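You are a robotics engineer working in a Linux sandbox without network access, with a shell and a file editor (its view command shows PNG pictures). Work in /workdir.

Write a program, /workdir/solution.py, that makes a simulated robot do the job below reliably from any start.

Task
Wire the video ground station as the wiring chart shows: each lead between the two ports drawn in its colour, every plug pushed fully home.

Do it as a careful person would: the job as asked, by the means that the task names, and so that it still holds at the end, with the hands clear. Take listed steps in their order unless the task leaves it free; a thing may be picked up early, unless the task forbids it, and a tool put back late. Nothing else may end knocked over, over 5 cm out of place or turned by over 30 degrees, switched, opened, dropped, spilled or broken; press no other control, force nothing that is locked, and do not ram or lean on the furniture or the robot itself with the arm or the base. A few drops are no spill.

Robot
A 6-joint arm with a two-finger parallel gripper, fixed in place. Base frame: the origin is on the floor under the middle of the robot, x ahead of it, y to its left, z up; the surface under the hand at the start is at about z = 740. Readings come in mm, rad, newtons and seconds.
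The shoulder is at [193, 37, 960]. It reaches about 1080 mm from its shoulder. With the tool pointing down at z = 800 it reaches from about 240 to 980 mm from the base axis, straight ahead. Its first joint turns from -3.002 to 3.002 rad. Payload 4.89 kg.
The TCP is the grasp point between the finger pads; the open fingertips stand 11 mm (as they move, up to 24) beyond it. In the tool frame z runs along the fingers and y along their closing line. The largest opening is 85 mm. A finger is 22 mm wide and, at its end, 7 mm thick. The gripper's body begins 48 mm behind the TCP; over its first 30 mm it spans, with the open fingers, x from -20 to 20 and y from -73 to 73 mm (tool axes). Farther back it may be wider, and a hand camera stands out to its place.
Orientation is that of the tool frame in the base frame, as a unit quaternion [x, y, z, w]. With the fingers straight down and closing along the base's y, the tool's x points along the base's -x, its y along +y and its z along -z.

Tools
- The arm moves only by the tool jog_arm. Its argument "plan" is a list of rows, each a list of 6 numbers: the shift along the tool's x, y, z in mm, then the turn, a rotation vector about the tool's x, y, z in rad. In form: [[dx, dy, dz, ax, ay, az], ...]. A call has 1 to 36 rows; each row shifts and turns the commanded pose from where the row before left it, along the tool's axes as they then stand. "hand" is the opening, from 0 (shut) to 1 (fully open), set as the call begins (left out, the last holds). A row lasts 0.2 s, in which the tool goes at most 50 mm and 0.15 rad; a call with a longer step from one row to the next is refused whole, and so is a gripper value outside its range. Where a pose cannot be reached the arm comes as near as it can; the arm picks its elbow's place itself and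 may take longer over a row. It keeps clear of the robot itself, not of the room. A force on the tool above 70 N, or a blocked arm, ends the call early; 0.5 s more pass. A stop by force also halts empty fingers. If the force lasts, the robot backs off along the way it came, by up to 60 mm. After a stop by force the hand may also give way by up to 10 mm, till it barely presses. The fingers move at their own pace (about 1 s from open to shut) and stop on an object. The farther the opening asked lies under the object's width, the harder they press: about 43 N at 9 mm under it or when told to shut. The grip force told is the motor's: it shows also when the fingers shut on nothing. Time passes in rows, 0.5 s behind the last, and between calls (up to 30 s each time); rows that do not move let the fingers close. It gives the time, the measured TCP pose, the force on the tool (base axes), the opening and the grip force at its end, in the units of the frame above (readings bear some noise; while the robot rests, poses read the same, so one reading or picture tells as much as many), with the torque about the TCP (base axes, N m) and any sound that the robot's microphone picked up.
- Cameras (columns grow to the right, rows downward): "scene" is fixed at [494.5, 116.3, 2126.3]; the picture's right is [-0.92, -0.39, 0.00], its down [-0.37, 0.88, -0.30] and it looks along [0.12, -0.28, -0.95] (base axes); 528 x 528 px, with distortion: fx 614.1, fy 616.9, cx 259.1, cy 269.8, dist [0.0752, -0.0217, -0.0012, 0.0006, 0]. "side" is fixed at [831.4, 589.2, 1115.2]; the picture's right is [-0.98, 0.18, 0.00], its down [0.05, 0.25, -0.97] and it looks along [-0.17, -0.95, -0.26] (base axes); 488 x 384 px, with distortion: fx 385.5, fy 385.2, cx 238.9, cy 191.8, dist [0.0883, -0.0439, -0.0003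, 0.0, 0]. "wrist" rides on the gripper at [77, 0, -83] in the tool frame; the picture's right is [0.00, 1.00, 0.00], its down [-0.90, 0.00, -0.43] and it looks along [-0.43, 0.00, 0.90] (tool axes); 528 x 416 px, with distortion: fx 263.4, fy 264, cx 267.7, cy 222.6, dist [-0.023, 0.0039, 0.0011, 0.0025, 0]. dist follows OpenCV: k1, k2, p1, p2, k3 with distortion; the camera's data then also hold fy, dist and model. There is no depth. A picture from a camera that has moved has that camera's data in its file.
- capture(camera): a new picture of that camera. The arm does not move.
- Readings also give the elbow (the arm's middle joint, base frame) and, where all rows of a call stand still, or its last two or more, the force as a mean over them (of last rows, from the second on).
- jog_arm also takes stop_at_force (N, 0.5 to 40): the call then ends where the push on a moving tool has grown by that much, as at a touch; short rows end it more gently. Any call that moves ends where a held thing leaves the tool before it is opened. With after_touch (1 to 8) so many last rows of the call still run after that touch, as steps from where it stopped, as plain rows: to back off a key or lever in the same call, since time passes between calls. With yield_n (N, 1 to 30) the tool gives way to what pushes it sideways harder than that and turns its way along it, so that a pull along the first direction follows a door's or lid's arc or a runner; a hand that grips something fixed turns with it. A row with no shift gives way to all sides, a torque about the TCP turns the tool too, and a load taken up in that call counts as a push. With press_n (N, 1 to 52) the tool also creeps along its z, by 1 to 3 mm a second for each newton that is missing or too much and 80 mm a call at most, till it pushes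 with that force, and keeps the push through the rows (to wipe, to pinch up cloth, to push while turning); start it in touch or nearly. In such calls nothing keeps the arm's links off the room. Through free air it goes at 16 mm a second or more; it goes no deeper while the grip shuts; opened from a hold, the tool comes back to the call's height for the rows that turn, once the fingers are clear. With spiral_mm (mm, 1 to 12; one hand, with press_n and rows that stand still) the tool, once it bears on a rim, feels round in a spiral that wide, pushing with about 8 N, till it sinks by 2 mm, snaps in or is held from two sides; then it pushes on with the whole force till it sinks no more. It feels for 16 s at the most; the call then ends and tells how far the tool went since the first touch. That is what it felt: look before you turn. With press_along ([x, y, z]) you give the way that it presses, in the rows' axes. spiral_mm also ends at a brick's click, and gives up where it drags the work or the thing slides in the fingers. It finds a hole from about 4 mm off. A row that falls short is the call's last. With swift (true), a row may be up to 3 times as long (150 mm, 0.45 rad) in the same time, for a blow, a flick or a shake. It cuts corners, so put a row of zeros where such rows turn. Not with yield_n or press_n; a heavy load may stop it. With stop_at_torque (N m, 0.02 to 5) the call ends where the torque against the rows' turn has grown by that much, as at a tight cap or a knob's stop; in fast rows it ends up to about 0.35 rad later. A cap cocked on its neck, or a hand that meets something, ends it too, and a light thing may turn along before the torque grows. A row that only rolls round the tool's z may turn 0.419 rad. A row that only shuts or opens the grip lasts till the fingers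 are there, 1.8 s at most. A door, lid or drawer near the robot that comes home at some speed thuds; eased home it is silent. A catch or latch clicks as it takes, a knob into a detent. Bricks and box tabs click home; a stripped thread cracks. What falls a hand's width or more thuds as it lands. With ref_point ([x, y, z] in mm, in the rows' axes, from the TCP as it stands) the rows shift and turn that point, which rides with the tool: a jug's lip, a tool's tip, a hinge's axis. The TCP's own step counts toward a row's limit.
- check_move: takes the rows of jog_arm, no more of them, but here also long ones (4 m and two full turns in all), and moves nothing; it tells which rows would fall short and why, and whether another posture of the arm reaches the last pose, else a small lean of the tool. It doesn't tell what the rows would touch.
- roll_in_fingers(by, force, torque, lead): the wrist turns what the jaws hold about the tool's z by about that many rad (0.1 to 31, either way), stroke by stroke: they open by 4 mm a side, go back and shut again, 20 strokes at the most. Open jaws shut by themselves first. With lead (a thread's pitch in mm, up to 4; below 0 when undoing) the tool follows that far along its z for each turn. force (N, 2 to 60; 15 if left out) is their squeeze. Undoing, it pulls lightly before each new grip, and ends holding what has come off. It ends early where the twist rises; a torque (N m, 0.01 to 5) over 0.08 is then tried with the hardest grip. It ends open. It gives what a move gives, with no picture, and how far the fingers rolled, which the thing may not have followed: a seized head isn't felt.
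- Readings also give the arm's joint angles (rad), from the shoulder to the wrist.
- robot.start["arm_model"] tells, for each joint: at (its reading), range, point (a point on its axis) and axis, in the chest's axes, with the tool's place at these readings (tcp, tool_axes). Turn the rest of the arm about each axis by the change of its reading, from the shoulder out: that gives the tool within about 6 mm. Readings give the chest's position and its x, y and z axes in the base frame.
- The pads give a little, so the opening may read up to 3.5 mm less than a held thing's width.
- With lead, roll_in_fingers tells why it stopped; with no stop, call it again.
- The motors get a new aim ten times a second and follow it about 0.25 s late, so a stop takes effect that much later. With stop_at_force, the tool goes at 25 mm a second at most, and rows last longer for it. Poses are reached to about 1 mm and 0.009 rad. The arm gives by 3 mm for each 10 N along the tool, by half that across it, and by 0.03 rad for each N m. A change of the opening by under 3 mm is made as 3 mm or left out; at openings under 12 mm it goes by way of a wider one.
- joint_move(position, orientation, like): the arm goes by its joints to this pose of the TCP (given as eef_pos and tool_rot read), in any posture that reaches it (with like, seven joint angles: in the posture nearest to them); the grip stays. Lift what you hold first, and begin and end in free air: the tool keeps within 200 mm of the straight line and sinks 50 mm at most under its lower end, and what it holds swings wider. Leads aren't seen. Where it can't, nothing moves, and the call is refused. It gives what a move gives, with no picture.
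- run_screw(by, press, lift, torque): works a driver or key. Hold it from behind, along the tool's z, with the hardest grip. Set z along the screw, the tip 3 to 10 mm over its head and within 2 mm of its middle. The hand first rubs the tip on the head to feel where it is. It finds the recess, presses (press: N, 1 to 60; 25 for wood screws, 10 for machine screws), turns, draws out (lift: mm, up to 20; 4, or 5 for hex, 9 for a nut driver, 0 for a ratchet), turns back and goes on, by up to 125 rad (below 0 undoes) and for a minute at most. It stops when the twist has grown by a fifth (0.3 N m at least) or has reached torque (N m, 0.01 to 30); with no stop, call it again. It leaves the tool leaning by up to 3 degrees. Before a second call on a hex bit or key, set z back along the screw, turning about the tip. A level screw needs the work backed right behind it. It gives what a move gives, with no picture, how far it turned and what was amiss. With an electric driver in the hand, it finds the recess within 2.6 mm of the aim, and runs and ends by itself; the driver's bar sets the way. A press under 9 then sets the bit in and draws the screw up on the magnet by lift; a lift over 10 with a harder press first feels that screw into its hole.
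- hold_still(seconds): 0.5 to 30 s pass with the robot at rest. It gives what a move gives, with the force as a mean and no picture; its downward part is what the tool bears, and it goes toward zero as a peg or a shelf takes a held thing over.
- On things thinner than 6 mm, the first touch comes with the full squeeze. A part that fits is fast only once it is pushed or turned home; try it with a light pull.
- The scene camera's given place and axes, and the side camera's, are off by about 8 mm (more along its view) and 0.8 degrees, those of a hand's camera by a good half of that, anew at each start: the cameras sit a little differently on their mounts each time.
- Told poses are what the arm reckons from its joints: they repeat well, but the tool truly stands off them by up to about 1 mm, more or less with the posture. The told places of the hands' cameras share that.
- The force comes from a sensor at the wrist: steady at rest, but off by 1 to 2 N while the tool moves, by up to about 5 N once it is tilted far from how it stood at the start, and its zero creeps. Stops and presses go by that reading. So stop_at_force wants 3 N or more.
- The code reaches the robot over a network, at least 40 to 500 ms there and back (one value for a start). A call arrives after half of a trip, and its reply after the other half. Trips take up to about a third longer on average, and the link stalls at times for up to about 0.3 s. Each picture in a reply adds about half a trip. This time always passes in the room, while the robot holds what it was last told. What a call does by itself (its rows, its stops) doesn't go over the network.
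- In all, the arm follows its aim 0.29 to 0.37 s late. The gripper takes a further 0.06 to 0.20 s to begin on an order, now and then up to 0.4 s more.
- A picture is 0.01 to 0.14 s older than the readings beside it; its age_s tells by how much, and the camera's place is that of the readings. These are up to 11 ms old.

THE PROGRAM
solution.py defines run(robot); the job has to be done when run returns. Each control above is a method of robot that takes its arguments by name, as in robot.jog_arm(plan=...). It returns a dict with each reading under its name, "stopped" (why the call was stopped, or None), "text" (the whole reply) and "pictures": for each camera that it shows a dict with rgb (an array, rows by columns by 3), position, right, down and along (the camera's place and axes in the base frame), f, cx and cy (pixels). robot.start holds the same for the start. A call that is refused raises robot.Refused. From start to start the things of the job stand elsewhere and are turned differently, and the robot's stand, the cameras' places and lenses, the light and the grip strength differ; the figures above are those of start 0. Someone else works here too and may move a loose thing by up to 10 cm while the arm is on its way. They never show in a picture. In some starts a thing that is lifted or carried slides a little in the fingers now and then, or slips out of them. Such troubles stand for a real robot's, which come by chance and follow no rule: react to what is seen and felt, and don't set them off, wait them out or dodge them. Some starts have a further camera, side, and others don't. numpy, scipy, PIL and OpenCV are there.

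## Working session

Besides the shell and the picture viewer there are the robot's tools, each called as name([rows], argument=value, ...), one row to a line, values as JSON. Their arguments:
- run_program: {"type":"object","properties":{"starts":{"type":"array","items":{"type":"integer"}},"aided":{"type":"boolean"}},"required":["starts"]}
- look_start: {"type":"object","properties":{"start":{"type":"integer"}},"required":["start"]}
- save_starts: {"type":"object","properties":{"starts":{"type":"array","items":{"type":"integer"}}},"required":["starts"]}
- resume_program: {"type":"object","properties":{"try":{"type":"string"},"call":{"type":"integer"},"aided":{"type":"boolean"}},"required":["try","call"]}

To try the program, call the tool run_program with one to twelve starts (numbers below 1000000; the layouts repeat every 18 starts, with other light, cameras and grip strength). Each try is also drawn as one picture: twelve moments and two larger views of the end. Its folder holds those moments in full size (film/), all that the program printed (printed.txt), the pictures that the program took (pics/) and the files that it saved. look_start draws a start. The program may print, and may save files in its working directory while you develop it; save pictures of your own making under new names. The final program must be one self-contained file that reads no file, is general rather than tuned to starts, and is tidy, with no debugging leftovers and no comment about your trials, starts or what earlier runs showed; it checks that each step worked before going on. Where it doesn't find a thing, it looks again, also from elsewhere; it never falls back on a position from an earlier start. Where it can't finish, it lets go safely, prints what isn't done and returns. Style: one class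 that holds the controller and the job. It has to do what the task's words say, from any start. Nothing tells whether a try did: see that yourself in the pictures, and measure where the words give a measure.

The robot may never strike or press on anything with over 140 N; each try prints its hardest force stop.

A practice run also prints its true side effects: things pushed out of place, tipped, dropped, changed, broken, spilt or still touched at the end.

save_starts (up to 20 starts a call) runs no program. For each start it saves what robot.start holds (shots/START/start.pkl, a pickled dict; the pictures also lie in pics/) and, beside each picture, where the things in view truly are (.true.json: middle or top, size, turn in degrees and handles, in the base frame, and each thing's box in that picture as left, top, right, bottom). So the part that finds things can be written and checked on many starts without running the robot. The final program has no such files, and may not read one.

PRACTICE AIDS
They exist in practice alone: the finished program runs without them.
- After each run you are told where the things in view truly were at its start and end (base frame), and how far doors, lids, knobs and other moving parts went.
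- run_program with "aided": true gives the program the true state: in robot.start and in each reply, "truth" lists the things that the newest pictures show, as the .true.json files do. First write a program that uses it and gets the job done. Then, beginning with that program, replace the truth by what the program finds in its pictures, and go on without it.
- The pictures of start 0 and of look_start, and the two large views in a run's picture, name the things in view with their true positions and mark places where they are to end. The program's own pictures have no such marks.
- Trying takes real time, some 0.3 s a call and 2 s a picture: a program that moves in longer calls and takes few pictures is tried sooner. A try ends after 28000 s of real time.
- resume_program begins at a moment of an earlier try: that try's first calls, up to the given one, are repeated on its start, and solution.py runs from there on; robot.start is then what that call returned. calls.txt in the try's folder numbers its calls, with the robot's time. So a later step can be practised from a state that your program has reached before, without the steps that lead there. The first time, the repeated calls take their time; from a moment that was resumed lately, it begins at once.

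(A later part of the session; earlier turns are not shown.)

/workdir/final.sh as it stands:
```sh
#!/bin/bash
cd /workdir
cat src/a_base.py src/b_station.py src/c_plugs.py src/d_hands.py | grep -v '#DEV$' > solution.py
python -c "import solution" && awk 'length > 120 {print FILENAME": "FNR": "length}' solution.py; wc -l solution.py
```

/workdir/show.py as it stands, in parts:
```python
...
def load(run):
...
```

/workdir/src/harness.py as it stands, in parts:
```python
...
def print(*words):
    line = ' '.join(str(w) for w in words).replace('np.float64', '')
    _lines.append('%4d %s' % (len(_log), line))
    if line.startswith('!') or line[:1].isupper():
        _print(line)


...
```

resume_program(try="runs/016_start121", call=256)

```text
start 121: the program ran to its end; ended at 617 s after 41 calls; force stops 0; side effects: none; picture: runs/024_start121/film.png
truly, at the start (base frame, mm): red lead middle [777.0, 14.0, 744.0]; red plug middle [884.0, -25.0, 746.0], turned -127.0 degrees; red plug middle [815.0, -70.0, 746.0], turned -127.0 degrees; green lead middle [718.0, -43.0, 742.0]; green plug middle [779.0, -124.0, 746.0], turned -166.0 degrees; green plug middle [704.0, -147.0, 746.0], turned -166.0 degrees; purple lead middle [592.0, -197.0, 742.0]; purple plug middle [689.0, -233.0, 746.0], turned -133.0 degrees; purple plug middle [635.0, -292.0, 746.0], turned -133.0 degrees; yellow lead middle [480.0, -225.0, 742.0]; yellow plug middle [535.0, -315.0, 746.0], turned -171.0 degrees; yellow plug middle [456.0, -328.0, 746.0], turned -171.0 degrees; white lead middle [362.0, -432.0, 742.0]; white plug middle [462.0, -465.0, 746.0], turned -130.0 degrees; white plug middle [411.0, -526.0, 746.0], turned -130.0 degrees
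truly, at the end (base frame, mm): red lead middle [811.0, -64.0, 760.0]; red plug middle [907.0, -101.0, 776.0], turned -135.0 degrees; red plug middle [849.0, -159.0, 776.0], turned -135.0 degrees; green lead middle [711.0, -167.0, 757.0]; green plug middle [819.0, -189.0, 776.0], turned -135.0 degrees; green plug middle [732.0, -275.0, 776.0], turned -135.0 degrees; purple lead middle [659.0, -232.0, 756.0]; purple plug middle [788.0, -220.0, 776.0], turned -135.0 degrees; purple plug middle [648.0, -360.0, 776.0], turned -135.0 degrees; yellow lead middle [600.0, -278.0, 758.0]; yellow plug middle [701.0, -310.0, 776.0], turned -135.0 degrees; yellow plug middle [619.0, -392.0, 776.0], turned -135.0 degrees; white lead middle [535.0, -383.0, 779.0]; white plug middle [588.0, -423.0, 776.0], turned -135.0 degrees; white plug middle [523.0, -488.0, 776.0], turned -135.0 degrees
All leads are plugged in as the chart shows.
```

```bash
cd /workdir && ./final.sh && cmp solution.py final_v2.py && python lint.py | grep -v 'no doc'; grep -c 'DEV\|STATE' solution.py
```

```text
1077 solution.py
undefined move rest
undefined move step
undefined attrs set() unused attrs set()
2
```

run_program(starts=[3006,3007,3008,3009,3010,3011,3012,3013,3014])

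```text
start 3006: the program ran to its end; ended at 544 s after 269 calls; force stops 0; side effects: none; picture: runs/025_start3006/film.png
truly, at the start (base frame, mm): red lead middle [706.0, -25.0, 743.0]; red plug middle [794.0, -79.0, 746.0], turned -144.0 degrees; red plug middle [729.0, -126.0, 746.0], turned -145.0 degrees; green lead middle [692.0, -89.0, 742.0]; green plug middle [789.0, -124.0, 746.0], turned -132.0 degrees; green plug middle [735.0, -183.0, 746.0], turned -132.0 degrees; purple lead middle [545.0, -205.0, 742.0]; purple plug middle [647.0, -189.0, 746.0], turned -104.0 degrees; purple plug middle [628.0, -267.0, 746.0], turned -104.0 degrees; yellow lead middle [440.0, -290.0, 742.0]; yellow plug middle [538.0, -329.0, 746.0], turned -134.0 degrees; yellow plug middle [483.0, -387.0, 746.0], turned -134.0 degrees; white lead middle [324.0, -353.0, 742.0]; white plug middle [413.0, -409.0, 746.0], turned -145.0 degrees; white plug middle [348.0, -455.0, 746.0], turned -145.0 degrees
truly, at the end (base frame, mm): red lead middle [813.0, -64.0, 758.0]; red plug middle [907.0, -101.0, 776.0], turned -135.0 degrees; red plug middle [849.0, -159.0, 776.0], turned -135.0 degrees; green lead middle [711.0, -168.0, 757.0]; green plug middle [819.0, -189.0, 776.0], turned -135.0 degrees; green plug middle [732.0, -276.0, 776.0], turned -135.0 degrees; purple lead middle [658.0, -231.0, 760.0]; purple plug middle [788.0, -220.0, 776.0], turned -135.0 degrees; purple plug middle [648.0, -360.0, 776.0], turned -135.0 degrees; yellow lead middle [594.0, -284.0, 758.0]; yellow plug middle [701.0, -310.0, 776.0], turned -135.0 degrees; yellow plug middle [619.0, -392.0, 776.0], turned -135.0 degrees; white lead middle [489.0, -388.0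, 758.0]; white plug middle [588.0, -423.0, 776.0], turned -135.0 degrees; white plug middle [523.0, -488.0, 776.0], turned -135.0 degrees
All leads are plugged in as the chart shows.

start 3007: the program ran to its end; ended at 617 s after 276 calls; force stops 0; side effects: none; picture: runs/025_start3007/film.png
truly, at the start (base frame, mm): red lead middle [788.0, -63.0, 742.0]; red plug middle [879.0, -110.0, 746.0], turned -139.0 degrees; red plug middle [819.0, -162.0, 746.0], turned -143.0 degrees; green lead middle [713.0, -148.0, 742.0]; green plug middle [788.0, -220.0, 746.0], turned -157.0 degrees; green plug middle [714.0, -250.0, 746.0], turned -157.0 degrees; purple lead middle [732.0, -234.0, 743.0]; purple plug middle [807.0, -312.0, 746.0], turned -166.0 degrees; purple plug middle [730.0, -332.0, 746.0], turned -166.0 degrees; yellow lead middle [522.0, -351.0, 742.0]; yellow plug middle [605.0, -417.0, 746.0], turned -151.0 degrees; yellow plug middle [535.0, -456.0, 746.0], turned -151.0 degrees; white lead middle [490.0, -497.0, 742.0]; white plug middle [601.0, -510.0, 746.0], turned -127.0 degrees; white plug middle [553.0, -575.0, 746.0], turned -127.0 degrees
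truly, at the end (base frame, mm): red lead middle [848.0, -170.0, 758.0]; red plug middle [942.0, -207.0, 776.0], turned -135.0 degrees; red plug middle [884.0, -265.0, 776.0], turned -135.0 degrees; green lead middle [746.0, -274.0, 758.0]; green plug middle [854.0, -295.0, 776.0], turned -135.0 degrees; green plug middle [768.0, -382.0, 776.0], turned -135.0 degrees; purple lead middle [689.0, -341.0, 760.0]; purple plug middle [823.0, -326.0, 776.0], turned -135.0 degrees; purple plug middle [683.0, -466.0, 776.0], turned -135.0 degrees; yellow lead middle [637.0, -384.0, 757.0]; yellow plug middle [737.0, -416.0, 776.0], turned -135.0 degrees; yellow plug middle [654.0, -498.0, 776.0], turned -136.0 degrees; white lead middle [514.0, -505.0, 758.0]; white plug middle [624.0, -529.0, 776.0], turned -135.0 degrees; white plug middle [559.0, -594.0, 776.0], turned -135.0 degrees
All leads are plugged in as the chart shows.

start 3008: the program ran to its end; ended at 683 s after 282 calls; force stops 0; side effects: none; picture: runs/025_start3008/film.png
truly, at the start (base frame, mm): red lead middle [954.0, -32.0, 742.0]; red plug middle [1019.0, -113.0, 746.0], turned -164.0 degrees; red plug middle [942.0, -135.0, 746.0], turned -164.0 degrees; green lead middle [735.0, -202.0, 742.0]; green plug middle [836.0, -222.0, 746.0], turned -124.0 degrees; green plug middle [792.0, -288.0, 746.0], turned -124.0 degrees; purple lead middle [640.0, -304.0, 742.0]; purple plug middle [738.0, -332.0, 746.0], turned -126.0 degrees; purple plug middle [691.0, -396.0, 746.0], turned -126.0 degrees; yellow lead middle [520.0, -338.0, 742.0]; yellow plug middle [623.0, -360.0, 746.0], turned -124.0 degrees; yellow plug middle [578.0, -426.0, 746.0], turned -124.0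 degrees; white lead middle [466.0, -447.0, 742.0]; white plug middle [520.0, -538.0, 746.0], turned -172.0 degrees; white plug middle [440.0, -550.0, 746.0], turned -172.0 degrees
truly, at the end (base frame, mm): red lead middle [881.0, -137.0, 760.0]; red plug middle [978.0, -172.0, 776.0], turned -135.0 degrees; red plug middle [920.0, -230.0, 776.0], turned -135.0 degrees; green lead middle [781.0, -239.0, 757.0]; green plug middle [889.0, -260.0, 776.0], turned -135.0 degrees; green plug middle [803.0, -346.0, 776.0], turned -135.0 degrees; purple lead middle [730.0, -300.0, 761.0]; purple plug middle [859.0, -290.0, 776.0], turned -135.0 degrees; purple plug middle [718.0, -431.0, 776.0], turned -135.0 degrees; yellow lead middle [663.0, -356.0, 758.0]; yellow plug middle [772.0, -380.0, 776.0], turned -135.0 degrees; yellow plug middle [689.0, -463.0, 776.0], turned -135.0 degrees; white lead middle [559.0, -458.0, 761.0]; white plug middle [659.0, -494.0, 776.0], turned -135.0 degrees; white plug middle [594.0, -559.0, 776.0], turned -135.0 degrees
All leads are plugged in as the chart shows.

start 3009: the program ran to its end; ended at 544 s after 262 calls; force stops 0; side effects: none; picture: runs/025_start3009/film.png
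truly, at the start (base frame, mm): red lead middle [854.0, -46.0, 742.0]; red plug middle [952.0, -79.0, 746.0], turned -132.0 degrees; red plug middle [898.0, -139.0, 746.0], turned -132.0 degrees; green lead middle [678.0, -127.0, 742.0]; green plug middle [771.0, -172.0, 746.0], turned -139.0 degrees; green plug middle [711.0, -225.0, 746.0], turned -139.0 degrees; purple lead middle [525.0, -239.0, 742.0]; purple plug middle [627.0, -256.0, 746.0], turned -122.0 degrees; purple plug middle [584.0, -324.0, 746.0], turned -122.0 degrees; yellow lead middle [488.0, -362.0, 743.0]; yellow plug middle [588.0, -397.0, 746.0], turned -132.0 degrees; yellow plug middle [535.0, -456.0, 746.0], turned -133.0 degrees; white lead middle [395.0, -410.0, 744.0]; white plug middle [476.0, -474.0, 746.0], turned -151.0 degrees; white plug middle [407.0, -516.0, 746.0], turned -150.0 degrees; landing pad middle [167.0, -775.0, 741.0], its own corners [[174.0, -545.0, 741.0], [-60.0, -774.0, 741.0], [174.0, -1006.0, 741.0], [225.0, -801.0, 741.0]], 88% lying open
truly, at the end (base frame, mm): red lead middle [812.0, -135.0, 757.0]; red plug middle [907.0, -172.0, 776.0], turned -135.0 degrees; red plug middle [849.0, -230.0, 775.0], turned -135.0 degrees; green lead middle [711.0, -238.0, 756.0]; green plug middle [819.0, -260.0, 775.0], turned -135.0 degrees; green plug middle [732.0, -346.0, 776.0], turned -135.0 degrees; purple lead middle [658.0, -302.0, 759.0]; purple plug middle [788.0, -290.0, 775.0], turned -135.0 degrees; purple plug middle [647.0, -431.0, 775.0], turned -135.0 degrees; yellow lead middle [587.0, -363.0, 758.0]; yellow plug middle [701.0, -380.0, 776.0], turned -135.0 degrees; yellow plug middle [619.0, -463.0, 776.0], turned -135.0 degrees; white lead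 middle [504.0, -448.0, 760.0]; white plug middle [588.0, -493.0, 776.0], turned -135.0 degrees; white plug middle [523.0, -559.0, 776.0], turned -135.0 degrees
truly, parts that move: door lever turns from 0 (shut) to 40 (open) degrees: -0 at the start, -0 to -0 on the way, -0 at the end
All leads are plugged in as the chart shows.

start 3010: the program ran to its end; ended at 493 s after 264 calls; force stops 0; side effects: none; picture: runs/025_start3010/film.png
truly, at the start (base frame, mm): red lead middle [716.0, -33.0, 742.0]; red plug middle [812.0, -70.0, 746.0], turned -134.0 degrees; red plug middle [757.0, -127.0, 746.0], turned -134.0 degrees; green lead middle [629.0, -182.0, 742.0]; green plug middle [730.0, -206.0, 746.0], turned -126.0 degrees; green plug middle [683.0, -270.0, 746.0], turned -126.0 degrees; purple lead middle [483.0, -211.0, 743.0]; purple plug middle [569.0, -269.0, 746.0], turned -147.0 degrees; purple plug middle [501.0, -312.0, 746.0], turned -147.0 degrees; yellow lead middle [508.0, -303.0, 742.0]; yellow plug middle [599.0, -357.0, 746.0], turned -143.0 degrees; yellow plug middle [535.0, -405.0, 746.0], turned -143.0 degrees; white lead middle [354.0, -318.0, 742.0]; white plug middle [428.0, -393.0, 746.0], turned -157.0 degrees; white plug middle [354.0, -423.0, 746.0], turned -157.0 degrees
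truly, at the end (base frame, mm): red lead middle [741.0, -135.0, 758.0]; red plug middle [836.0, -172.0, 776.0], turned -135.0 degrees; red plug middle [778.0, -230.0, 776.0], turned -135.0 degrees; green lead middle [639.0, -239.0, 757.0]; green plug middle [748.0, -260.0, 776.0], turned -135.0 degrees; green plug middle [662.0, -346.0, 776.0], turned -135.0 degrees; purple lead middle [588.0, -300.0, 760.0]; purple plug middle [717.0, -290.0, 776.0], turned -135.0 degrees; purple plug middle [577.0, -431.0, 776.0], turned -135.0 degrees; yellow lead middle [521.0, -356.0, 757.0]; yellow plug middle [631.0, -380.0, 776.0], turned -135.0 degrees; yellow plug middle [548.0, -463.0, 776.0], turned -135.0 degrees; white lead middle [417.0, -459.0, 759.0]; white plug middle [518.0, -494.0, 776.0], turned -135.0 degrees; white plug middle [453.0, -559.0, 776.0], turned -135.0 degrees
All leads are plugged in as the chart shows.

start 3011: the program ran to its end; ended at 506 s after 252 calls; force stops 0; side effects: none; picture: runs/025_start3011/film.png
truly, at the start (base frame, mm): red lead middle [717.0, -78.0, 742.0]; red plug middle [810.0, -123.0, 746.0], turned -139.0 degrees; red plug middle [749.0, -175.0, 746.0], turned -139.0 degrees; green lead middle [535.0, -137.0, 742.0]; green plug middle [634.0, -164.0, 746.0], turned -128.0 degrees; green plug middle [585.0, -227.0, 746.0], turned -128.0 degrees; purple lead middle [434.0, -296.0, 742.0]; purple plug middle [537.0, -287.0, 746.0], turned -108.0 degrees; purple plug middle [513.0, -363.0, 746.0], turned -107.0 degrees; yellow lead middle [273.0, -291.0, 740.0]; yellow plug middle [368.0, -336.0, 746.0], turned -138.0 degrees; yellow plug middle [309.0, -390.0, 746.0], turned -138.0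 degrees; white lead middle [150.0, -364.0, 727.0]; white plug middle [247.0, -398.0, 746.0], turned -133.0 degrees; white plug middle [193.0, -457.0, 746.0], turned -133.0 degrees
truly, at the end (base frame, mm): red lead middle [670.0, -137.0, 757.0]; red plug middle [765.0, -172.0, 776.0], turned -135.0 degrees; red plug middle [708.0, -230.0, 776.0], turned -135.0 degrees; green lead middle [569.0, -238.0, 757.0]; green plug middle [677.0, -260.0, 776.0], turned -135.0 degrees; green plug middle [591.0, -346.0, 776.0], turned -135.0 degrees; purple lead middle [517.0, -303.0, 756.0]; purple plug middle [647.0, -291.0, 776.0], turned -135.0 degrees; purple plug middle [506.0, -431.0, 776.0], turned -135.0 degrees; yellow lead middle [452.0, -355.0, 757.0]; yellow plug middle [560.0, -381.0, 776.0], turned -135.0 degrees; yellow plug middle [477.0, -463.0, 776.0], turned -135.0 degrees; white lead middle [347.0, -459.0, 758.0]; white plug middle [447.0, -494.0, 776.0], turned -135.0 degrees; white plug middle [382.0, -559.0, 776.0], turned -135.0 degrees
All leads are plugged in as the chart shows.

start 3012: the program ran to its end; ended at 504 s after 253 calls; force stops 0; side effects: none; picture: runs/025_start3012/film.png
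truly, at the start (base frame, mm): red lead middle [658.0, -45.0, 742.0]; red plug middle [751.0, -91.0, 746.0], turned -139.0 degrees; red plug middle [690.0, -143.0, 746.0], turned -139.0 degrees; green lead middle [554.0, -171.0, 743.0]; green plug middle [633.0, -196.0, 746.0], turned -109.0 degrees; green plug middle [608.0, -272.0, 746.0], turned -109.0 degrees; purple lead middle [463.0, -92.0, 738.0]; purple plug middle [536.0, -165.0, 746.0], turned -157.0 degrees; purple plug middle [462.0, -196.0, 746.0], turned -157.0 degrees; yellow lead middle [287.0, -381.0, 742.0]; yellow plug middle [392.0, -387.0, 746.0], turned -115.0 degrees; yellow plug middle [358.0, -459.0, 746.0], turned -115.0 degrees; white lead middle [148.0, -404.0, 739.0]; white plug middle [249.0, -433.0, 746.0], turned -129.0 degrees; white plug middle [199.0, -495.0, 746.0], turned -129.0 degrees
truly, at the end (base frame, mm): red lead middle [671.0, -135.0, 758.0]; red plug middle [766.0, -172.0, 776.0], turned -135.0 degrees; red plug middle [708.0, -230.0, 776.0], turned -135.0 degrees; green lead middle [596.0, -222.0, 758.0]; green plug middle [677.0, -260.0, 776.0], turned -135.0 degrees; green plug middle [591.0, -346.0, 776.0], turned -135.0 degrees; purple lead middle [516.0, -302.0, 761.0]; purple plug middle [647.0, -290.0, 776.0], turned -135.0 degrees; purple plug middle [506.0, -431.0, 776.0], turned -135.0 degrees; yellow lead middle [452.0, -355.0, 757.0]; yellow plug middle [560.0, -380.0, 776.0], turned -135.0 degrees; yellow plug middle [477.0, -463.0, 776.0], turned -135.0 degrees; white lead middle [347.0, -459.0, 758.0]; white plug middle [447.0, -494.0, 776.0], turned -135.0 degrees; white plug middle [382.0, -559.0, 776.0], turned -135.0 degrees
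All leads are plugged in as the chart shows.

start 3013: the program ran to its end; ended at 514 s after 251 calls; force stops 0; side effects: none; picture: runs/025_start3013/film.png
truly, at the start (base frame, mm): red lead middle [837.0, -34.0, 742.0]; red plug middle [923.0, -93.0, 746.0], turned -148.0 degrees; red plug middle [855.0, -136.0, 746.0], turned -148.0 degrees; green lead middle [679.0, -194.0, 742.0]; green plug middle [774.0, -235.0, 746.0], turned -136.0 degrees; green plug middle [717.0, -291.0, 746.0], turned -136.0 degrees; purple lead middle [590.0, -267.0, 742.0]; purple plug middle [665.0, -338.0, 746.0], turned -156.0 degrees; purple plug middle [592.0, -370.0, 746.0], turned -156.0 degrees; yellow lead middle [404.0, -286.0, 738.0]; yellow plug middle [508.0, -305.0, 746.0], turned -123.0 degrees; yellow plug middle [464.0, -372.0, 746.0], turned -123.0 degrees; white lead middle [368.0, -443.0, 742.0]; white plug middle [431.0, -527.0, 746.0], turned -166.0 degrees; white plug middle [353.0, -547.0, 746.0], turned -166.0 degrees
truly, at the end (base frame, mm): red lead middle [812.0, -135.0, 758.0]; red plug middle [907.0, -172.0, 776.0], turned -135.0 degrees; red plug middle [849.0, -230.0, 776.0], turned -135.0 degrees; green lead middle [711.0, -238.0, 757.0]; green plug middle [819.0, -260.0, 776.0], turned -135.0 degrees; green plug middle [732.0, -346.0, 776.0], turned -135.0 degrees; purple lead middle [659.0, -301.0, 760.0]; purple plug middle [788.0, -290.0, 776.0], turned -135.0 degrees; purple plug middle [648.0, -431.0, 776.0], turned -135.0 degrees; yellow lead middle [594.0, -355.0, 757.0]; yellow plug middle [701.0, -380.0, 776.0], turned -135.0 degrees; yellow plug middle [619.0, -463.0, 776.0], turned -135.0 degrees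; white lead middle [488.0, -459.0, 758.0]; white plug middle [588.0, -494.0, 776.0], turned -135.0 degrees; white plug middle [523.0, -559.0, 776.0], turned -135.0 degrees
All leads are plugged in as the chart shows.

start 3014: the program ran to its end; ended at 503 s after 253 calls; force stops 0; side effects: none; picture: runs/025_start3014/film.png
truly, at the start (base frame, mm): red lead middle [901.0, -57.0, 742.0]; red plug middle [969.0, -135.0, 746.0], turned -162.0 degrees; red plug middle [893.0, -160.0, 746.0], turned -162.0 degrees; green lead middle [733.0, -152.0, 742.0]; green plug middle [836.0, -166.0, 746.0], turned -121.0 degrees; green plug middle [794.0, -235.0, 746.0], turned -121.0 degrees; purple lead middle [592.0, -241.0, 742.0]; purple plug middle [695.0, -257.0, 746.0], turned -121.0 degrees; purple plug middle [653.0, -325.0, 746.0], turned -121.0 degrees; yellow lead middle [516.0, -403.0, 742.0]; yellow plug middle [619.0, -425.0, 746.0], turned -124.0 degrees; yellow plug middle [575.0, -491.0, 746.0], turned -124.0 degrees; white lead middle [368.0, -470.0, 742.0]; white plug middle [473.0, -459.0, 746.0], turned -106.0 degrees; white plug middle [450.0, -536.0, 746.0], turned -106.0 degrees
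truly, at the end (base frame, mm): red lead middle [883.0, -135.0, 758.0]; red plug middle [978.0, -172.0, 776.0], turned -135.0 degrees; red plug middle [920.0, -230.0, 776.0], turned -135.0 degrees; green lead middle [782.0, -238.0, 757.0]; green plug middle [889.0, -260.0, 776.0], turned -135.0 degrees; green plug middle [803.0, -346.0, 776.0], turned -135.0 degrees; purple lead middle [728.0, -302.0, 760.0]; purple plug middle [859.0, -290.0, 776.0], turned -135.0 degrees; purple plug middle [718.0, -431.0, 776.0], turned -135.0 degrees; yellow lead middle [664.0, -355.0, 758.0]; yellow plug middle [772.0, -380.0, 776.0], turned -135.0 degrees; yellow plug middle [689.0, -463.0, 776.0], turned -135.0 degrees; white lead middle [559.0, -459.0, 758.0]; white plug middle [659.0, -494.0, 776.0], turned -135.0 degrees; white plug middle [594.0, -559.0, 776.0], turned -135.0 degrees
All leads are plugged in as the chart shows.
```

```bash
cd /workdir && grep -n 'DEV\|STATE' solution.py
```

```text
21:PORT_HEIGHT, RING_RADIUS, DEVICE_HEIGHT = 36.0, 8.5, 73.0
274:        points = self.grid((self.table + DEVICE_HEIGHT) * UP, np.eye(3)[0], np.eye(3)[1], span, span)
```

run_program(starts=[3015,3016,3017,3018,3019,3020,3021,3022,3023])

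```text
start 3015: the program ran to its end; ended at 574 s after 269 calls; force stops 0; side effects: none; picture: runs/026_start3015/film.png
truly, at the start (base frame, mm): red lead middle [645.0, -30.0, 742.0]; red plug middle [740.0, -72.0, 746.0], turned -136.0 degrees; red plug middle [681.0, -126.0, 746.0], turned -137.0 degrees; green lead middle [723.0, -73.0, 742.0]; green plug middle [800.0, -141.0, 746.0], turned -154.0 degrees; green plug middle [728.0, -176.0, 746.0], turned -154.0 degrees; purple lead middle [618.0, -217.0, 742.0]; purple plug middle [699.0, -282.0, 746.0], turned -152.0 degrees; purple plug middle [628.0, -320.0, 746.0], turned -152.0 degrees; yellow lead middle [424.0, -338.0, 742.0]; yellow plug middle [527.0, -362.0, 746.0], turned -125.0 degrees; yellow plug middle [481.0, -427.0, 746.0], turned -125.0 degrees; white lead middle [284.0, -484.0, 742.0]; white plug middle [390.0, -476.0, 746.0], turned -108.0 degrees; white plug middle [365.0, -552.0, 746.0], turned -108.0 degrees
truly, at the end (base frame, mm): red lead middle [811.0, -97.0, 757.0]; red plug middle [814.0, -194.0, 776.0], turned -135.0 degrees; red plug middle [872.0, -136.0, 776.0], turned -135.0 degrees; green lead middle [675.0, -203.0, 757.0]; green plug middle [783.0, -225.0, 776.0], turned -135.0 degrees; green plug middle [697.0, -311.0, 776.0], turned -135.0 degrees; purple lead middle [624.0, -266.0, 756.0]; purple plug middle [753.0, -255.0, 776.0], turned -135.0 degrees; purple plug middle [612.0, -396.0, 776.0], turned -135.0 degrees; yellow lead middle [558.0, -320.0, 757.0]; yellow plug middle [666.0, -345.0, 776.0], turned -135.0 degrees; yellow plug middle [583.0, -428.0, 776.0], turned -135.0 degrees; white lead middle [453.0, -423.0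, 758.0]; white plug middle [553.0, -458.0, 776.0], turned -135.0 degrees; white plug middle [488.0, -523.0, 776.0], turned -135.0 degrees
All leads are plugged in as the chart shows.

start 3016: the program ran to its end; ended at 663 s after 290 calls; force stops 0; side effects: none; picture: runs/026_start3016/film.png
truly, at the start (base frame, mm): red lead middle [670.0, -149.0, 742.0]; red plug middle [773.0, -141.0, 746.0], turned -109.0 degrees; red plug middle [747.0, -216.0, 746.0], turned -109.0 degrees; green lead middle [837.0, -152.0, 742.0]; green plug middle [929.0, -185.0, 746.0], turned -133.0 degrees; green plug middle [874.0, -243.0, 746.0], turned -133.0 degrees; purple lead middle [607.0, -337.0, 742.0]; purple plug middle [701.0, -350.0, 746.0], turned -110.0 degrees; purple plug middle [674.0, -425.0, 746.0], turned -110.0 degrees; yellow lead middle [457.0, -331.0, 741.0]; yellow plug middle [558.0, -363.0, 746.0], turned -130.0 degrees; yellow plug middle [507.0, -424.0, 746.0], turned -130.0 degrees; white lead middle [411.0, -471.0, 742.0]; white plug middle [491.0, -540.0, 746.0], turned -153.0 degrees; white plug middle [420.0, -576.0, 746.0], turned -153.0 degrees
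truly, at the end (base frame, mm): red lead middle [848.0, -170.0, 757.0]; red plug middle [942.0, -207.0, 776.0], turned -135.0 degrees; red plug middle [884.0, -265.0, 776.0], turned -135.0 degrees; green lead middle [770.0, -291.0, 770.0]; green plug middle [854.0, -295.0, 776.0], turned -137.0 degrees; green plug middle [768.0, -382.0, 776.0], turned -135.0 degrees; purple lead middle [698.0, -334.0, 757.0]; purple plug middle [823.0, -326.0, 776.0], turned -135.0 degrees; purple plug middle [683.0, -467.0, 776.0], turned -135.0 degrees; yellow lead middle [629.0, -390.0, 757.0]; yellow plug middle [737.0, -416.0, 776.0], turned -135.0 degrees; yellow plug middle [654.0, -499.0, 776.0], turned -135.0 degrees; white lead middle [524.0, -494.0, 758.0]; white plug middle [624.0, -529.0, 776.0], turned -135.0 degrees; white plug middle [559.0, -594.0, 776.0], turned -135.0 degrees
All leads are plugged in as the chart shows.

start 3017: the program ran to its end; ended at 514 s after 255 calls; force stops 0; side effects: none; picture: runs/026_start3017/film.png
truly, at the start (base frame, mm): red lead middle [656.0, -96.0, 742.0]; red plug middle [746.0, -148.0, 746.0], turned -143.0 degrees; red plug middle [682.0, -196.0, 746.0], turned -143.0 degrees; green lead middle [543.0, -184.0, 742.0]; green plug middle [637.0, -227.0, 746.0], turned -137.0 degrees; green plug middle [578.0, -281.0, 746.0], turned -137.0 degrees; purple lead middle [394.0, -236.0, 742.0]; purple plug middle [498.0, -233.0, 746.0], turned -111.0 degrees; purple plug middle [469.0, -308.0, 746.0], turned -111.0 degrees; yellow lead middle [344.0, -370.0, 742.0]; yellow plug middle [449.0, -381.0, 746.0], turned -118.0 degrees; yellow plug middle [411.0, -452.0, 746.0], turned -118.0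 degrees; white lead middle [201.0, -385.0, 742.0]; white plug middle [266.0, -468.0, 746.0], turned -164.0 degrees; white plug middle [189.0, -490.0, 746.0], turned -164.0 degrees
truly, at the end (base frame, mm): red lead middle [671.0, -136.0, 758.0]; red plug middle [766.0, -172.0, 776.0], turned -135.0 degrees; red plug middle [708.0, -230.0, 776.0], turned -135.0 degrees; green lead middle [569.0, -238.0, 757.0]; green plug middle [677.0, -260.0, 776.0], turned -135.0 degrees; green plug middle [591.0, -346.0, 776.0], turned -135.0 degrees; purple lead middle [517.0, -301.0, 760.0]; purple plug middle [647.0, -290.0, 776.0], turned -135.0 degrees; purple plug middle [506.0, -431.0, 776.0], turned -135.0 degrees; yellow lead middle [452.0, -355.0, 758.0]; yellow plug middle [560.0, -380.0, 776.0], turned -135.0 degrees; yellow plug middle [477.0, -463.0, 776.0], turned -135.0 degrees; white lead middle [347.0, -459.0, 759.0]; white plug middle [447.0, -494.0, 776.0], turned -135.0 degrees; white plug middle [382.0, -559.0, 776.0], turned -135.0 degrees
All leads are plugged in as the chart shows.

start 3018: the program ran to its end; ended at 815 s after 422 calls; force stops 0; side effects: none; picture: runs/026_start3018/film.png
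truly, at the start (base frame, mm): red lead middle [851.0, -51.0, 742.0]; red plug middle [945.0, -93.0, 746.0], turned -137.0 degrees; red plug middle [887.0, -148.0, 746.0], turned -137.0 degrees; green lead middle [749.0, -110.0, 742.0]; green plug middle [844.0, -151.0, 746.0], turned -136.0 degrees; green plug middle [786.0, -206.0, 746.0], turned -136.0 degrees; purple lead middle [572.0, -311.0, 742.0]; purple plug middle [674.0, -324.0, 746.0], turned -120.0 degrees; purple plug middle [634.0, -394.0, 746.0], turned -120.0 degrees; yellow lead middle [408.0, -335.0, 744.0]; yellow plug middle [520.0, -350.0, 746.0], turned -117.0 degrees; yellow plug middle [468.0, -412.0, 746.0], turned -116.0 degrees; white lead middle [366.0, -431.0, 743.0]; white plug middle [458.0, -468.0, 746.0], turned -137.0 degrees; white plug middle [411.0, -532.0, 746.0], turned -136.0 degrees
truly, at the end (base frame, mm): red lead middle [812.0, -135.0, 758.0]; red plug middle [907.0, -172.0, 776.0], turned -135.0 degrees; red plug middle [849.0, -230.0, 776.0], turned -135.0 degrees; green lead middle [710.0, -239.0, 758.0]; green plug middle [819.0, -260.0, 776.0], turned -135.0 degrees; green plug middle [732.0, -346.0, 776.0], turned -135.0 degrees; purple lead middle [681.0, -350.0, 757.0]; purple plug middle [788.0, -291.0, 776.0], turned -135.0 degrees; purple plug middle [648.0, -431.0, 776.0], turned -135.0 degrees; yellow lead middle [594.0, -356.0, 761.0]; yellow plug middle [701.0, -380.0, 776.0], turned -135.0 degrees; yellow plug middle [619.0, -463.0, 776.0], turned -135.0 degrees; white lead middle [489.0, -458.0, 758.0]; white plug middle [588.0, -494.0, 776.0], turned -135.0 degrees; white plug middle [523.0, -559.0, 776.0], turned -135.0 degrees
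All leads are plugged in as the chart shows.

start 3019: the program ran to its end; ended at 497 s after 250 calls; force stops 0; side effects: none; picture: runs/026_start3019/film.png
truly, at the start (base frame, mm): red lead middle [777.0, 14.0, 744.0]; red plug middle [884.0, -25.0, 746.0], turned -127.0 degrees; red plug middle [815.0, -71.0, 746.0], turned -127.0 degrees; green lead middle [718.0, -43.0, 742.0]; green plug middle [779.0, -124.0, 746.0], turned -166.0 degrees; green plug middle [704.0, -147.0, 746.0], turned -166.0 degrees; purple lead middle [592.0, -197.0, 742.0]; purple plug middle [689.0, -233.0, 746.0], turned -133.0 degrees; purple plug middle [635.0, -292.0, 746.0], turned -133.0 degrees; yellow lead middle [480.0, -225.0, 742.0]; yellow plug middle [535.0, -315.0, 746.0], turned -171.0 degrees; yellow plug middle [456.0, -328.0, 746.0], turned -171.0 degrees; white lead middle [362.0, -432.0, 742.0]; white plug middle [462.0, -465.0, 746.0], turned -130.0 degrees; white plug middle [410.0, -526.0, 746.0], turned -130.0 degrees
truly, at the end (base frame, mm): red lead middle [813.0, -63.0, 761.0]; red plug middle [907.0, -101.0, 777.0], turned -136.0 degrees; red plug middle [849.0, -159.0, 776.0], turned -135.0 degrees; green lead middle [712.0, -167.0, 758.0]; green plug middle [819.0, -189.0, 776.0], turned -135.0 degrees; green plug middle [732.0, -276.0, 776.0], turned -136.0 degrees; purple lead middle [659.0, -232.0, 757.0]; purple plug middle [788.0, -220.0, 776.0], turned -135.0 degrees; purple plug middle [647.0, -361.0, 776.0], turned -135.0 degrees; yellow lead middle [596.0, -281.0, 757.0]; yellow plug middle [701.0, -310.0, 776.0], turned -135.0 degrees; yellow plug middle [619.0, -393.0, 776.0], turned -135.0 degrees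; white lead middle [488.0, -388.0, 758.0]; white plug middle [588.0, -423.0, 776.0], turned -135.0 degrees; white plug middle [523.0, -488.0, 776.0], turned -135.0 degrees
All leads are plugged in as the chart shows.

start 3020: the program ran to its end; ended at 538 s after 267 calls; force stops 0; side effects: none; picture: runs/026_start3020/film.png
truly, at the start (base frame, mm): red lead middle [828.0, -88.0, 742.0]; red plug middle [880.0, -177.0, 746.0], turned -173.0 degrees; red plug middle [801.0, -188.0, 746.0], turned -172.0 degrees; green lead middle [683.0, -260.0, 742.0]; green plug middle [786.0, -254.0, 746.0], turned -110.0 degrees; green plug middle [759.0, -329.0, 746.0], turned -109.0 degrees; purple lead middle [550.0, -290.0, 742.0]; purple plug middle [633.0, -352.0, 746.0], turned -150.0 degrees; purple plug middle [564.0, -393.0, 746.0], turned -150.0 degrees; yellow lead middle [507.0, -408.0, 742.0]; yellow plug middle [605.0, -457.0, 746.0], turned -143.0 degrees; yellow plug middle [540.0, -505.0, 746.0], turned -143.0 degrees; white lead middle [300.0, -470.0, 740.0]; white plug middle [404.0, -488.0, 746.0], turned -122.0 degrees; white plug middle [361.0, -555.0, 746.0], turned -122.0 degrees
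truly, at the end (base frame, mm): red lead middle [812.0, -206.0, 758.0]; red plug middle [907.0, -242.0, 776.0], turned -135.0 degrees; red plug middle [849.0, -301.0, 776.0], turned -135.0 degrees; green lead middle [711.0, -309.0, 757.0]; green plug middle [819.0, -331.0, 776.0], turned -135.0 degrees; green plug middle [732.0, -417.0, 776.0], turned -135.0 degrees; purple lead middle [659.0, -371.0, 761.0]; purple plug middle [788.0, -361.0, 776.0], turned -135.0 degrees; purple plug middle [647.0, -502.0, 776.0], turned -135.0 degrees; yellow lead middle [588.0, -431.0, 757.0]; yellow plug middle [701.0, -451.0, 776.0], turned -135.0 degrees; yellow plug middle [619.0, -534.0, 776.0], turned -135.0 degrees; white lead middle [488.0, -530.0, 759.0]; white plug middle [588.0, -564.0, 776.0], turned -135.0 degrees; white plug middle [523.0, -629.0, 776.0], turned -135.0 degrees
All leads are plugged in as the chart shows.

start 3021: the program ran to its end; ended at 516 s after 254 calls; force stops 0; side effects: none; picture: runs/026_start3021/film.png
truly, at the start (base frame, mm): red lead middle [821.0, -75.0, 742.0]; red plug middle [879.0, -161.0, 746.0], turned -169.0 degrees; red plug middle [800.0, -176.0, 746.0], turned -169.0 degrees; green lead middle [655.0, -236.0, 742.0]; green plug middle [758.0, -242.0, 746.0], turned -116.0 degrees; green plug middle [723.0, -314.0, 746.0], turned -116.0 degrees; purple lead middle [591.0, -266.0, 744.0]; purple plug middle [649.0, -353.0, 746.0], turned -168.0 degrees; purple plug middle [571.0, -367.0, 746.0], turned -169.0 degrees; yellow lead middle [440.0, -358.0, 742.0]; yellow plug middle [512.0, -436.0, 746.0], turned -159.0 degrees; yellow plug middle [437.0, -464.0, 746.0], turned -159.0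 degrees; white lead middle [342.0, -465.0, 742.0]; white plug middle [402.0, -552.0, 746.0], turned -168.0 degrees; white plug middle [323.0, -569.0, 746.0], turned -168.0 degrees
truly, at the end (base frame, mm): red lead middle [777.0, -171.0, 757.0]; red plug middle [872.0, -207.0, 776.0], turned -135.0 degrees; red plug middle [814.0, -265.0, 776.0], turned -135.0 degrees; green lead middle [676.0, -273.0, 757.0]; green plug middle [783.0, -295.0, 776.0], turned -135.0 degrees; green plug middle [697.0, -382.0, 776.0], turned -135.0 degrees; purple lead middle [622.0, -337.0, 760.0]; purple plug middle [753.0, -326.0, 776.0], turned -135.0 degrees; purple plug middle [612.0, -466.0, 776.0], turned -135.0 degrees; yellow lead middle [558.0, -390.0, 757.0]; yellow plug middle [666.0, -416.0, 776.0], turned -135.0 degrees; yellow plug middle [583.0, -498.0, 776.0], turned -135.0 degrees; white lead middle [453.0, -494.0, 758.0]; white plug middle [553.0, -529.0, 776.0], turned -135.0 degrees; white plug middle [488.0, -594.0, 776.0], turned -135.0 degrees
All leads are plugged in as the chart shows.

start 3022: the program ran to its end; ended at 527 s after 272 calls; force stops 0; side effects: none; picture: runs/026_start3022/film.png
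truly, at the start (base frame, mm): red lead middle [785.0, 53.0, 742.0]; red plug middle [882.0, 19.0, 746.0], turned -132.0 degrees; red plug middle [829.0, -40.0, 746.0], turned -132.0 degrees; green lead middle [671.0, -49.0, 742.0]; green plug middle [764.0, -94.0, 746.0], turned -138.0 degrees; green plug middle [704.0, -147.0, 746.0], turned -138.0 degrees; purple lead middle [555.0, -230.0, 742.0]; purple plug middle [658.0, -238.0, 746.0], turned -117.0 degrees; purple plug middle [622.0, -310.0, 746.0], turned -117.0 degrees; yellow lead middle [445.0, -350.0, 742.0]; yellow plug middle [548.0, -329.0, 746.0], turned -101.0 degrees; yellow plug middle [533.0, -408.0, 746.0], turned -101.0 degrees; white lead middle [336.0, -494.0, 742.0]; white plug middle [440.0, -479.0, 746.0], turned -104.0 degrees; white plug middle [420.0, -556.0, 746.0], turned -104.0 degrees
truly, at the end (base frame, mm): red lead middle [813.0, -64.0, 758.0]; red plug middle [907.0, -101.0, 776.0], turned -135.0 degrees; red plug middle [849.0, -159.0, 776.0], turned -135.0 degrees; green lead middle [712.0, -167.0, 759.0]; green plug middle [819.0, -189.0, 776.0], turned -135.0 degrees; green plug middle [732.0, -276.0, 776.0], turned -135.0 degrees; purple lead middle [659.0, -232.0, 757.0]; purple plug middle [788.0, -220.0, 776.0], turned -135.0 degrees; purple plug middle [647.0, -361.0, 776.0], turned -135.0 degrees; yellow lead middle [594.0, -284.0, 757.0]; yellow plug middle [701.0, -310.0, 776.0], turned -135.0 degrees; yellow plug middle [619.0, -393.0, 776.0], turned -135.0 degrees; white lead middle [539.0, -386.0, 771.0]; white plug middle [588.0, -423.0, 776.0], turned -135.0 degrees; white plug middle [523.0, -487.0, 776.0], turned -136.0 degrees
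All leads are plugged in as the chart shows.

start 3023: the program ran to its end; ended at 514 s after 255 calls; force stops 0; side effects: none; picture: runs/026_start3023/film.png
truly, at the start (base frame, mm): red lead middle [801.0, -107.0, 742.0]; red plug middle [871.0, -183.0, 746.0], turned -160.0 degrees; red plug middle [796.0, -210.0, 746.0], turned -160.0 degrees; green lead middle [671.0, -177.0, 742.0]; green plug middle [742.0, -253.0, 746.0], turned -160.0 degrees; green plug middle [667.0, -280.0, 746.0], turned -160.0 degrees; purple lead middle [467.0, -336.0, 742.0]; purple plug middle [569.0, -351.0, 746.0], turned -121.0 degrees; purple plug middle [528.0, -419.0, 746.0], turned -121.0 degrees; yellow lead middle [350.0, -445.0, 742.0]; yellow plug middle [454.0, -424.0, 746.0], turned -100.0 degrees; yellow plug middle [439.0, -502.0, 746.0], turned -100.0 degrees; white lead middle [287.0, -546.0, 742.0]; white plug middle [377.0, -600.0, 746.0], turned -143.0 degrees; white plug middle [313.0, -648.0, 746.0], turned -143.0 degrees
truly, at the end (base frame, mm): red lead middle [741.0, -206.0, 758.0]; red plug middle [836.0, -242.0, 776.0], turned -135.0 degrees; red plug middle [778.0, -300.0, 776.0], turned -135.0 degrees; green lead middle [640.0, -309.0, 757.0]; green plug middle [748.0, -331.0, 776.0], turned -135.0 degrees; green plug middle [662.0, -417.0, 776.0], turned -135.0 degrees; purple lead middle [587.0, -372.0, 760.0]; purple plug middle [717.0, -361.0, 776.0], turned -135.0 degrees; purple plug middle [577.0, -502.0, 776.0], turned -135.0 degrees; yellow lead middle [523.0, -425.0, 758.0]; yellow plug middle [631.0, -451.0, 776.0], turned -135.0 degrees; yellow plug middle [548.0, -534.0, 776.0], turned -135.0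 degrees; white lead middle [418.0, -529.0, 758.0]; white plug middle [518.0, -564.0, 776.0], turned -135.0 degrees; white plug middle [453.0, -629.0, 776.0], turned -135.0 degrees
truly, parts that move: door lever turns from 0 (shut) to 40 (open) degrees: -0 at the start, -0 to -0 on the way, -0 at the end
All leads are plugged in as the chart shows.
```

```bash
cd /workdir && python - <<'E'
import cv2,numpy as np,glob,json
f=sorted(glob.glob('runs/026_start3018/pics/*_wrist.png'))
rows=[]
for x in f:
    j=json.load(open(x[:-4]+'.json')); p=np.array(j['position']); rows.append((x,p))
print(' '.join('%s:%d'%(x[-13:-10],p[2]-740) for x,p in rows))
E
awk '{printf "%s", substr($4,1,1)}' runs/026_start3018/calls.txt | sed 's/j/./g' | fold -w 150
```

```text
000:393 002:256 004:349 015:149 017:208 020:158 022:210 025:146 028:215 030:350 033:349 035:213 038:162 047:156 058:348 061:349 063:212 066:162 077:154 088:349 090:348 093:213 095:162 105:154 115:350 118:348 120:198 122:163 131:156 141:349 143:346 146:214 148:163 157:155 167:348 169:346 172:215 174:163 183:156 193:349 195:347 197:205 199:163 207:156 217:349 220:349 222:194 237:348 240:346 242:194 244:161 253:155 262:349 264:349 267:196 269:163 277:155 287:349 289:351 291:209 293:163 309:349 311:349 313:214 315:163 325:159 335:348 337:349 339:218 341:218 343:218 358:349 360:348 362:197 377:348 379:348 381:195 383:163 399:349 401:349 403:195 405:163 414:138 423:349 425:349 427:199 429:162 446:349 448:349 450:196 452:163 461:156 470:348 472:351
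.c.c.......c.c.c.c.c.c.c.c.c.c......c........c.c.c.c.......c........c.c.c.c.......c........c.c.c.c......c........c.c.c.c.......c........c.c.c.c.......
c........c.c.c.c......c........c.c.c.............c.c.c.c.......c........c.c.c.c.......c........c.c.c.c..............c.c.c.c........c........c.c.c.c.c.
............c.c.c.............c.c.c.c..............c.c.c.c.......c........c.c.c.c...............c.c.c.c.......c........c.c
```

```bash
cd /workdir && python - <<'E'
import cv2,numpy as np,glob
d='runs/026_start3018/pics/'
N=['222','242','291','293','313','325','337','339','362','381','383','403','427','429','450','470']
ims=[cv2.putText(cv2.imread(d+n+'_wrist.png'),n,(5,24),0,0.9,(0,255,255),2) for n in N]
cv2.imwrite('v/a.png',cv2.resize(np.vstack([np.hstack(ims[k:k+4]) for k in range(0,16,4)]),None,fx=0.8,fy=0.8,interpolation=cv2.INTER_AREA))
ims=[]
for s in (3015,3016,3018):
    f=sorted(glob.glob(f'runs/026_start{s}/pics/*_wrist.png'))[-2:]
    ims.append(np.vstack([cv2.putText(cv2.imread(x),x[14:],(5,20),0,0.6,(0,255,255),2) for x in f]))
cv2.imwrite('v/b.png',np.hstack(ims))
E
```

```text
(no output)
```

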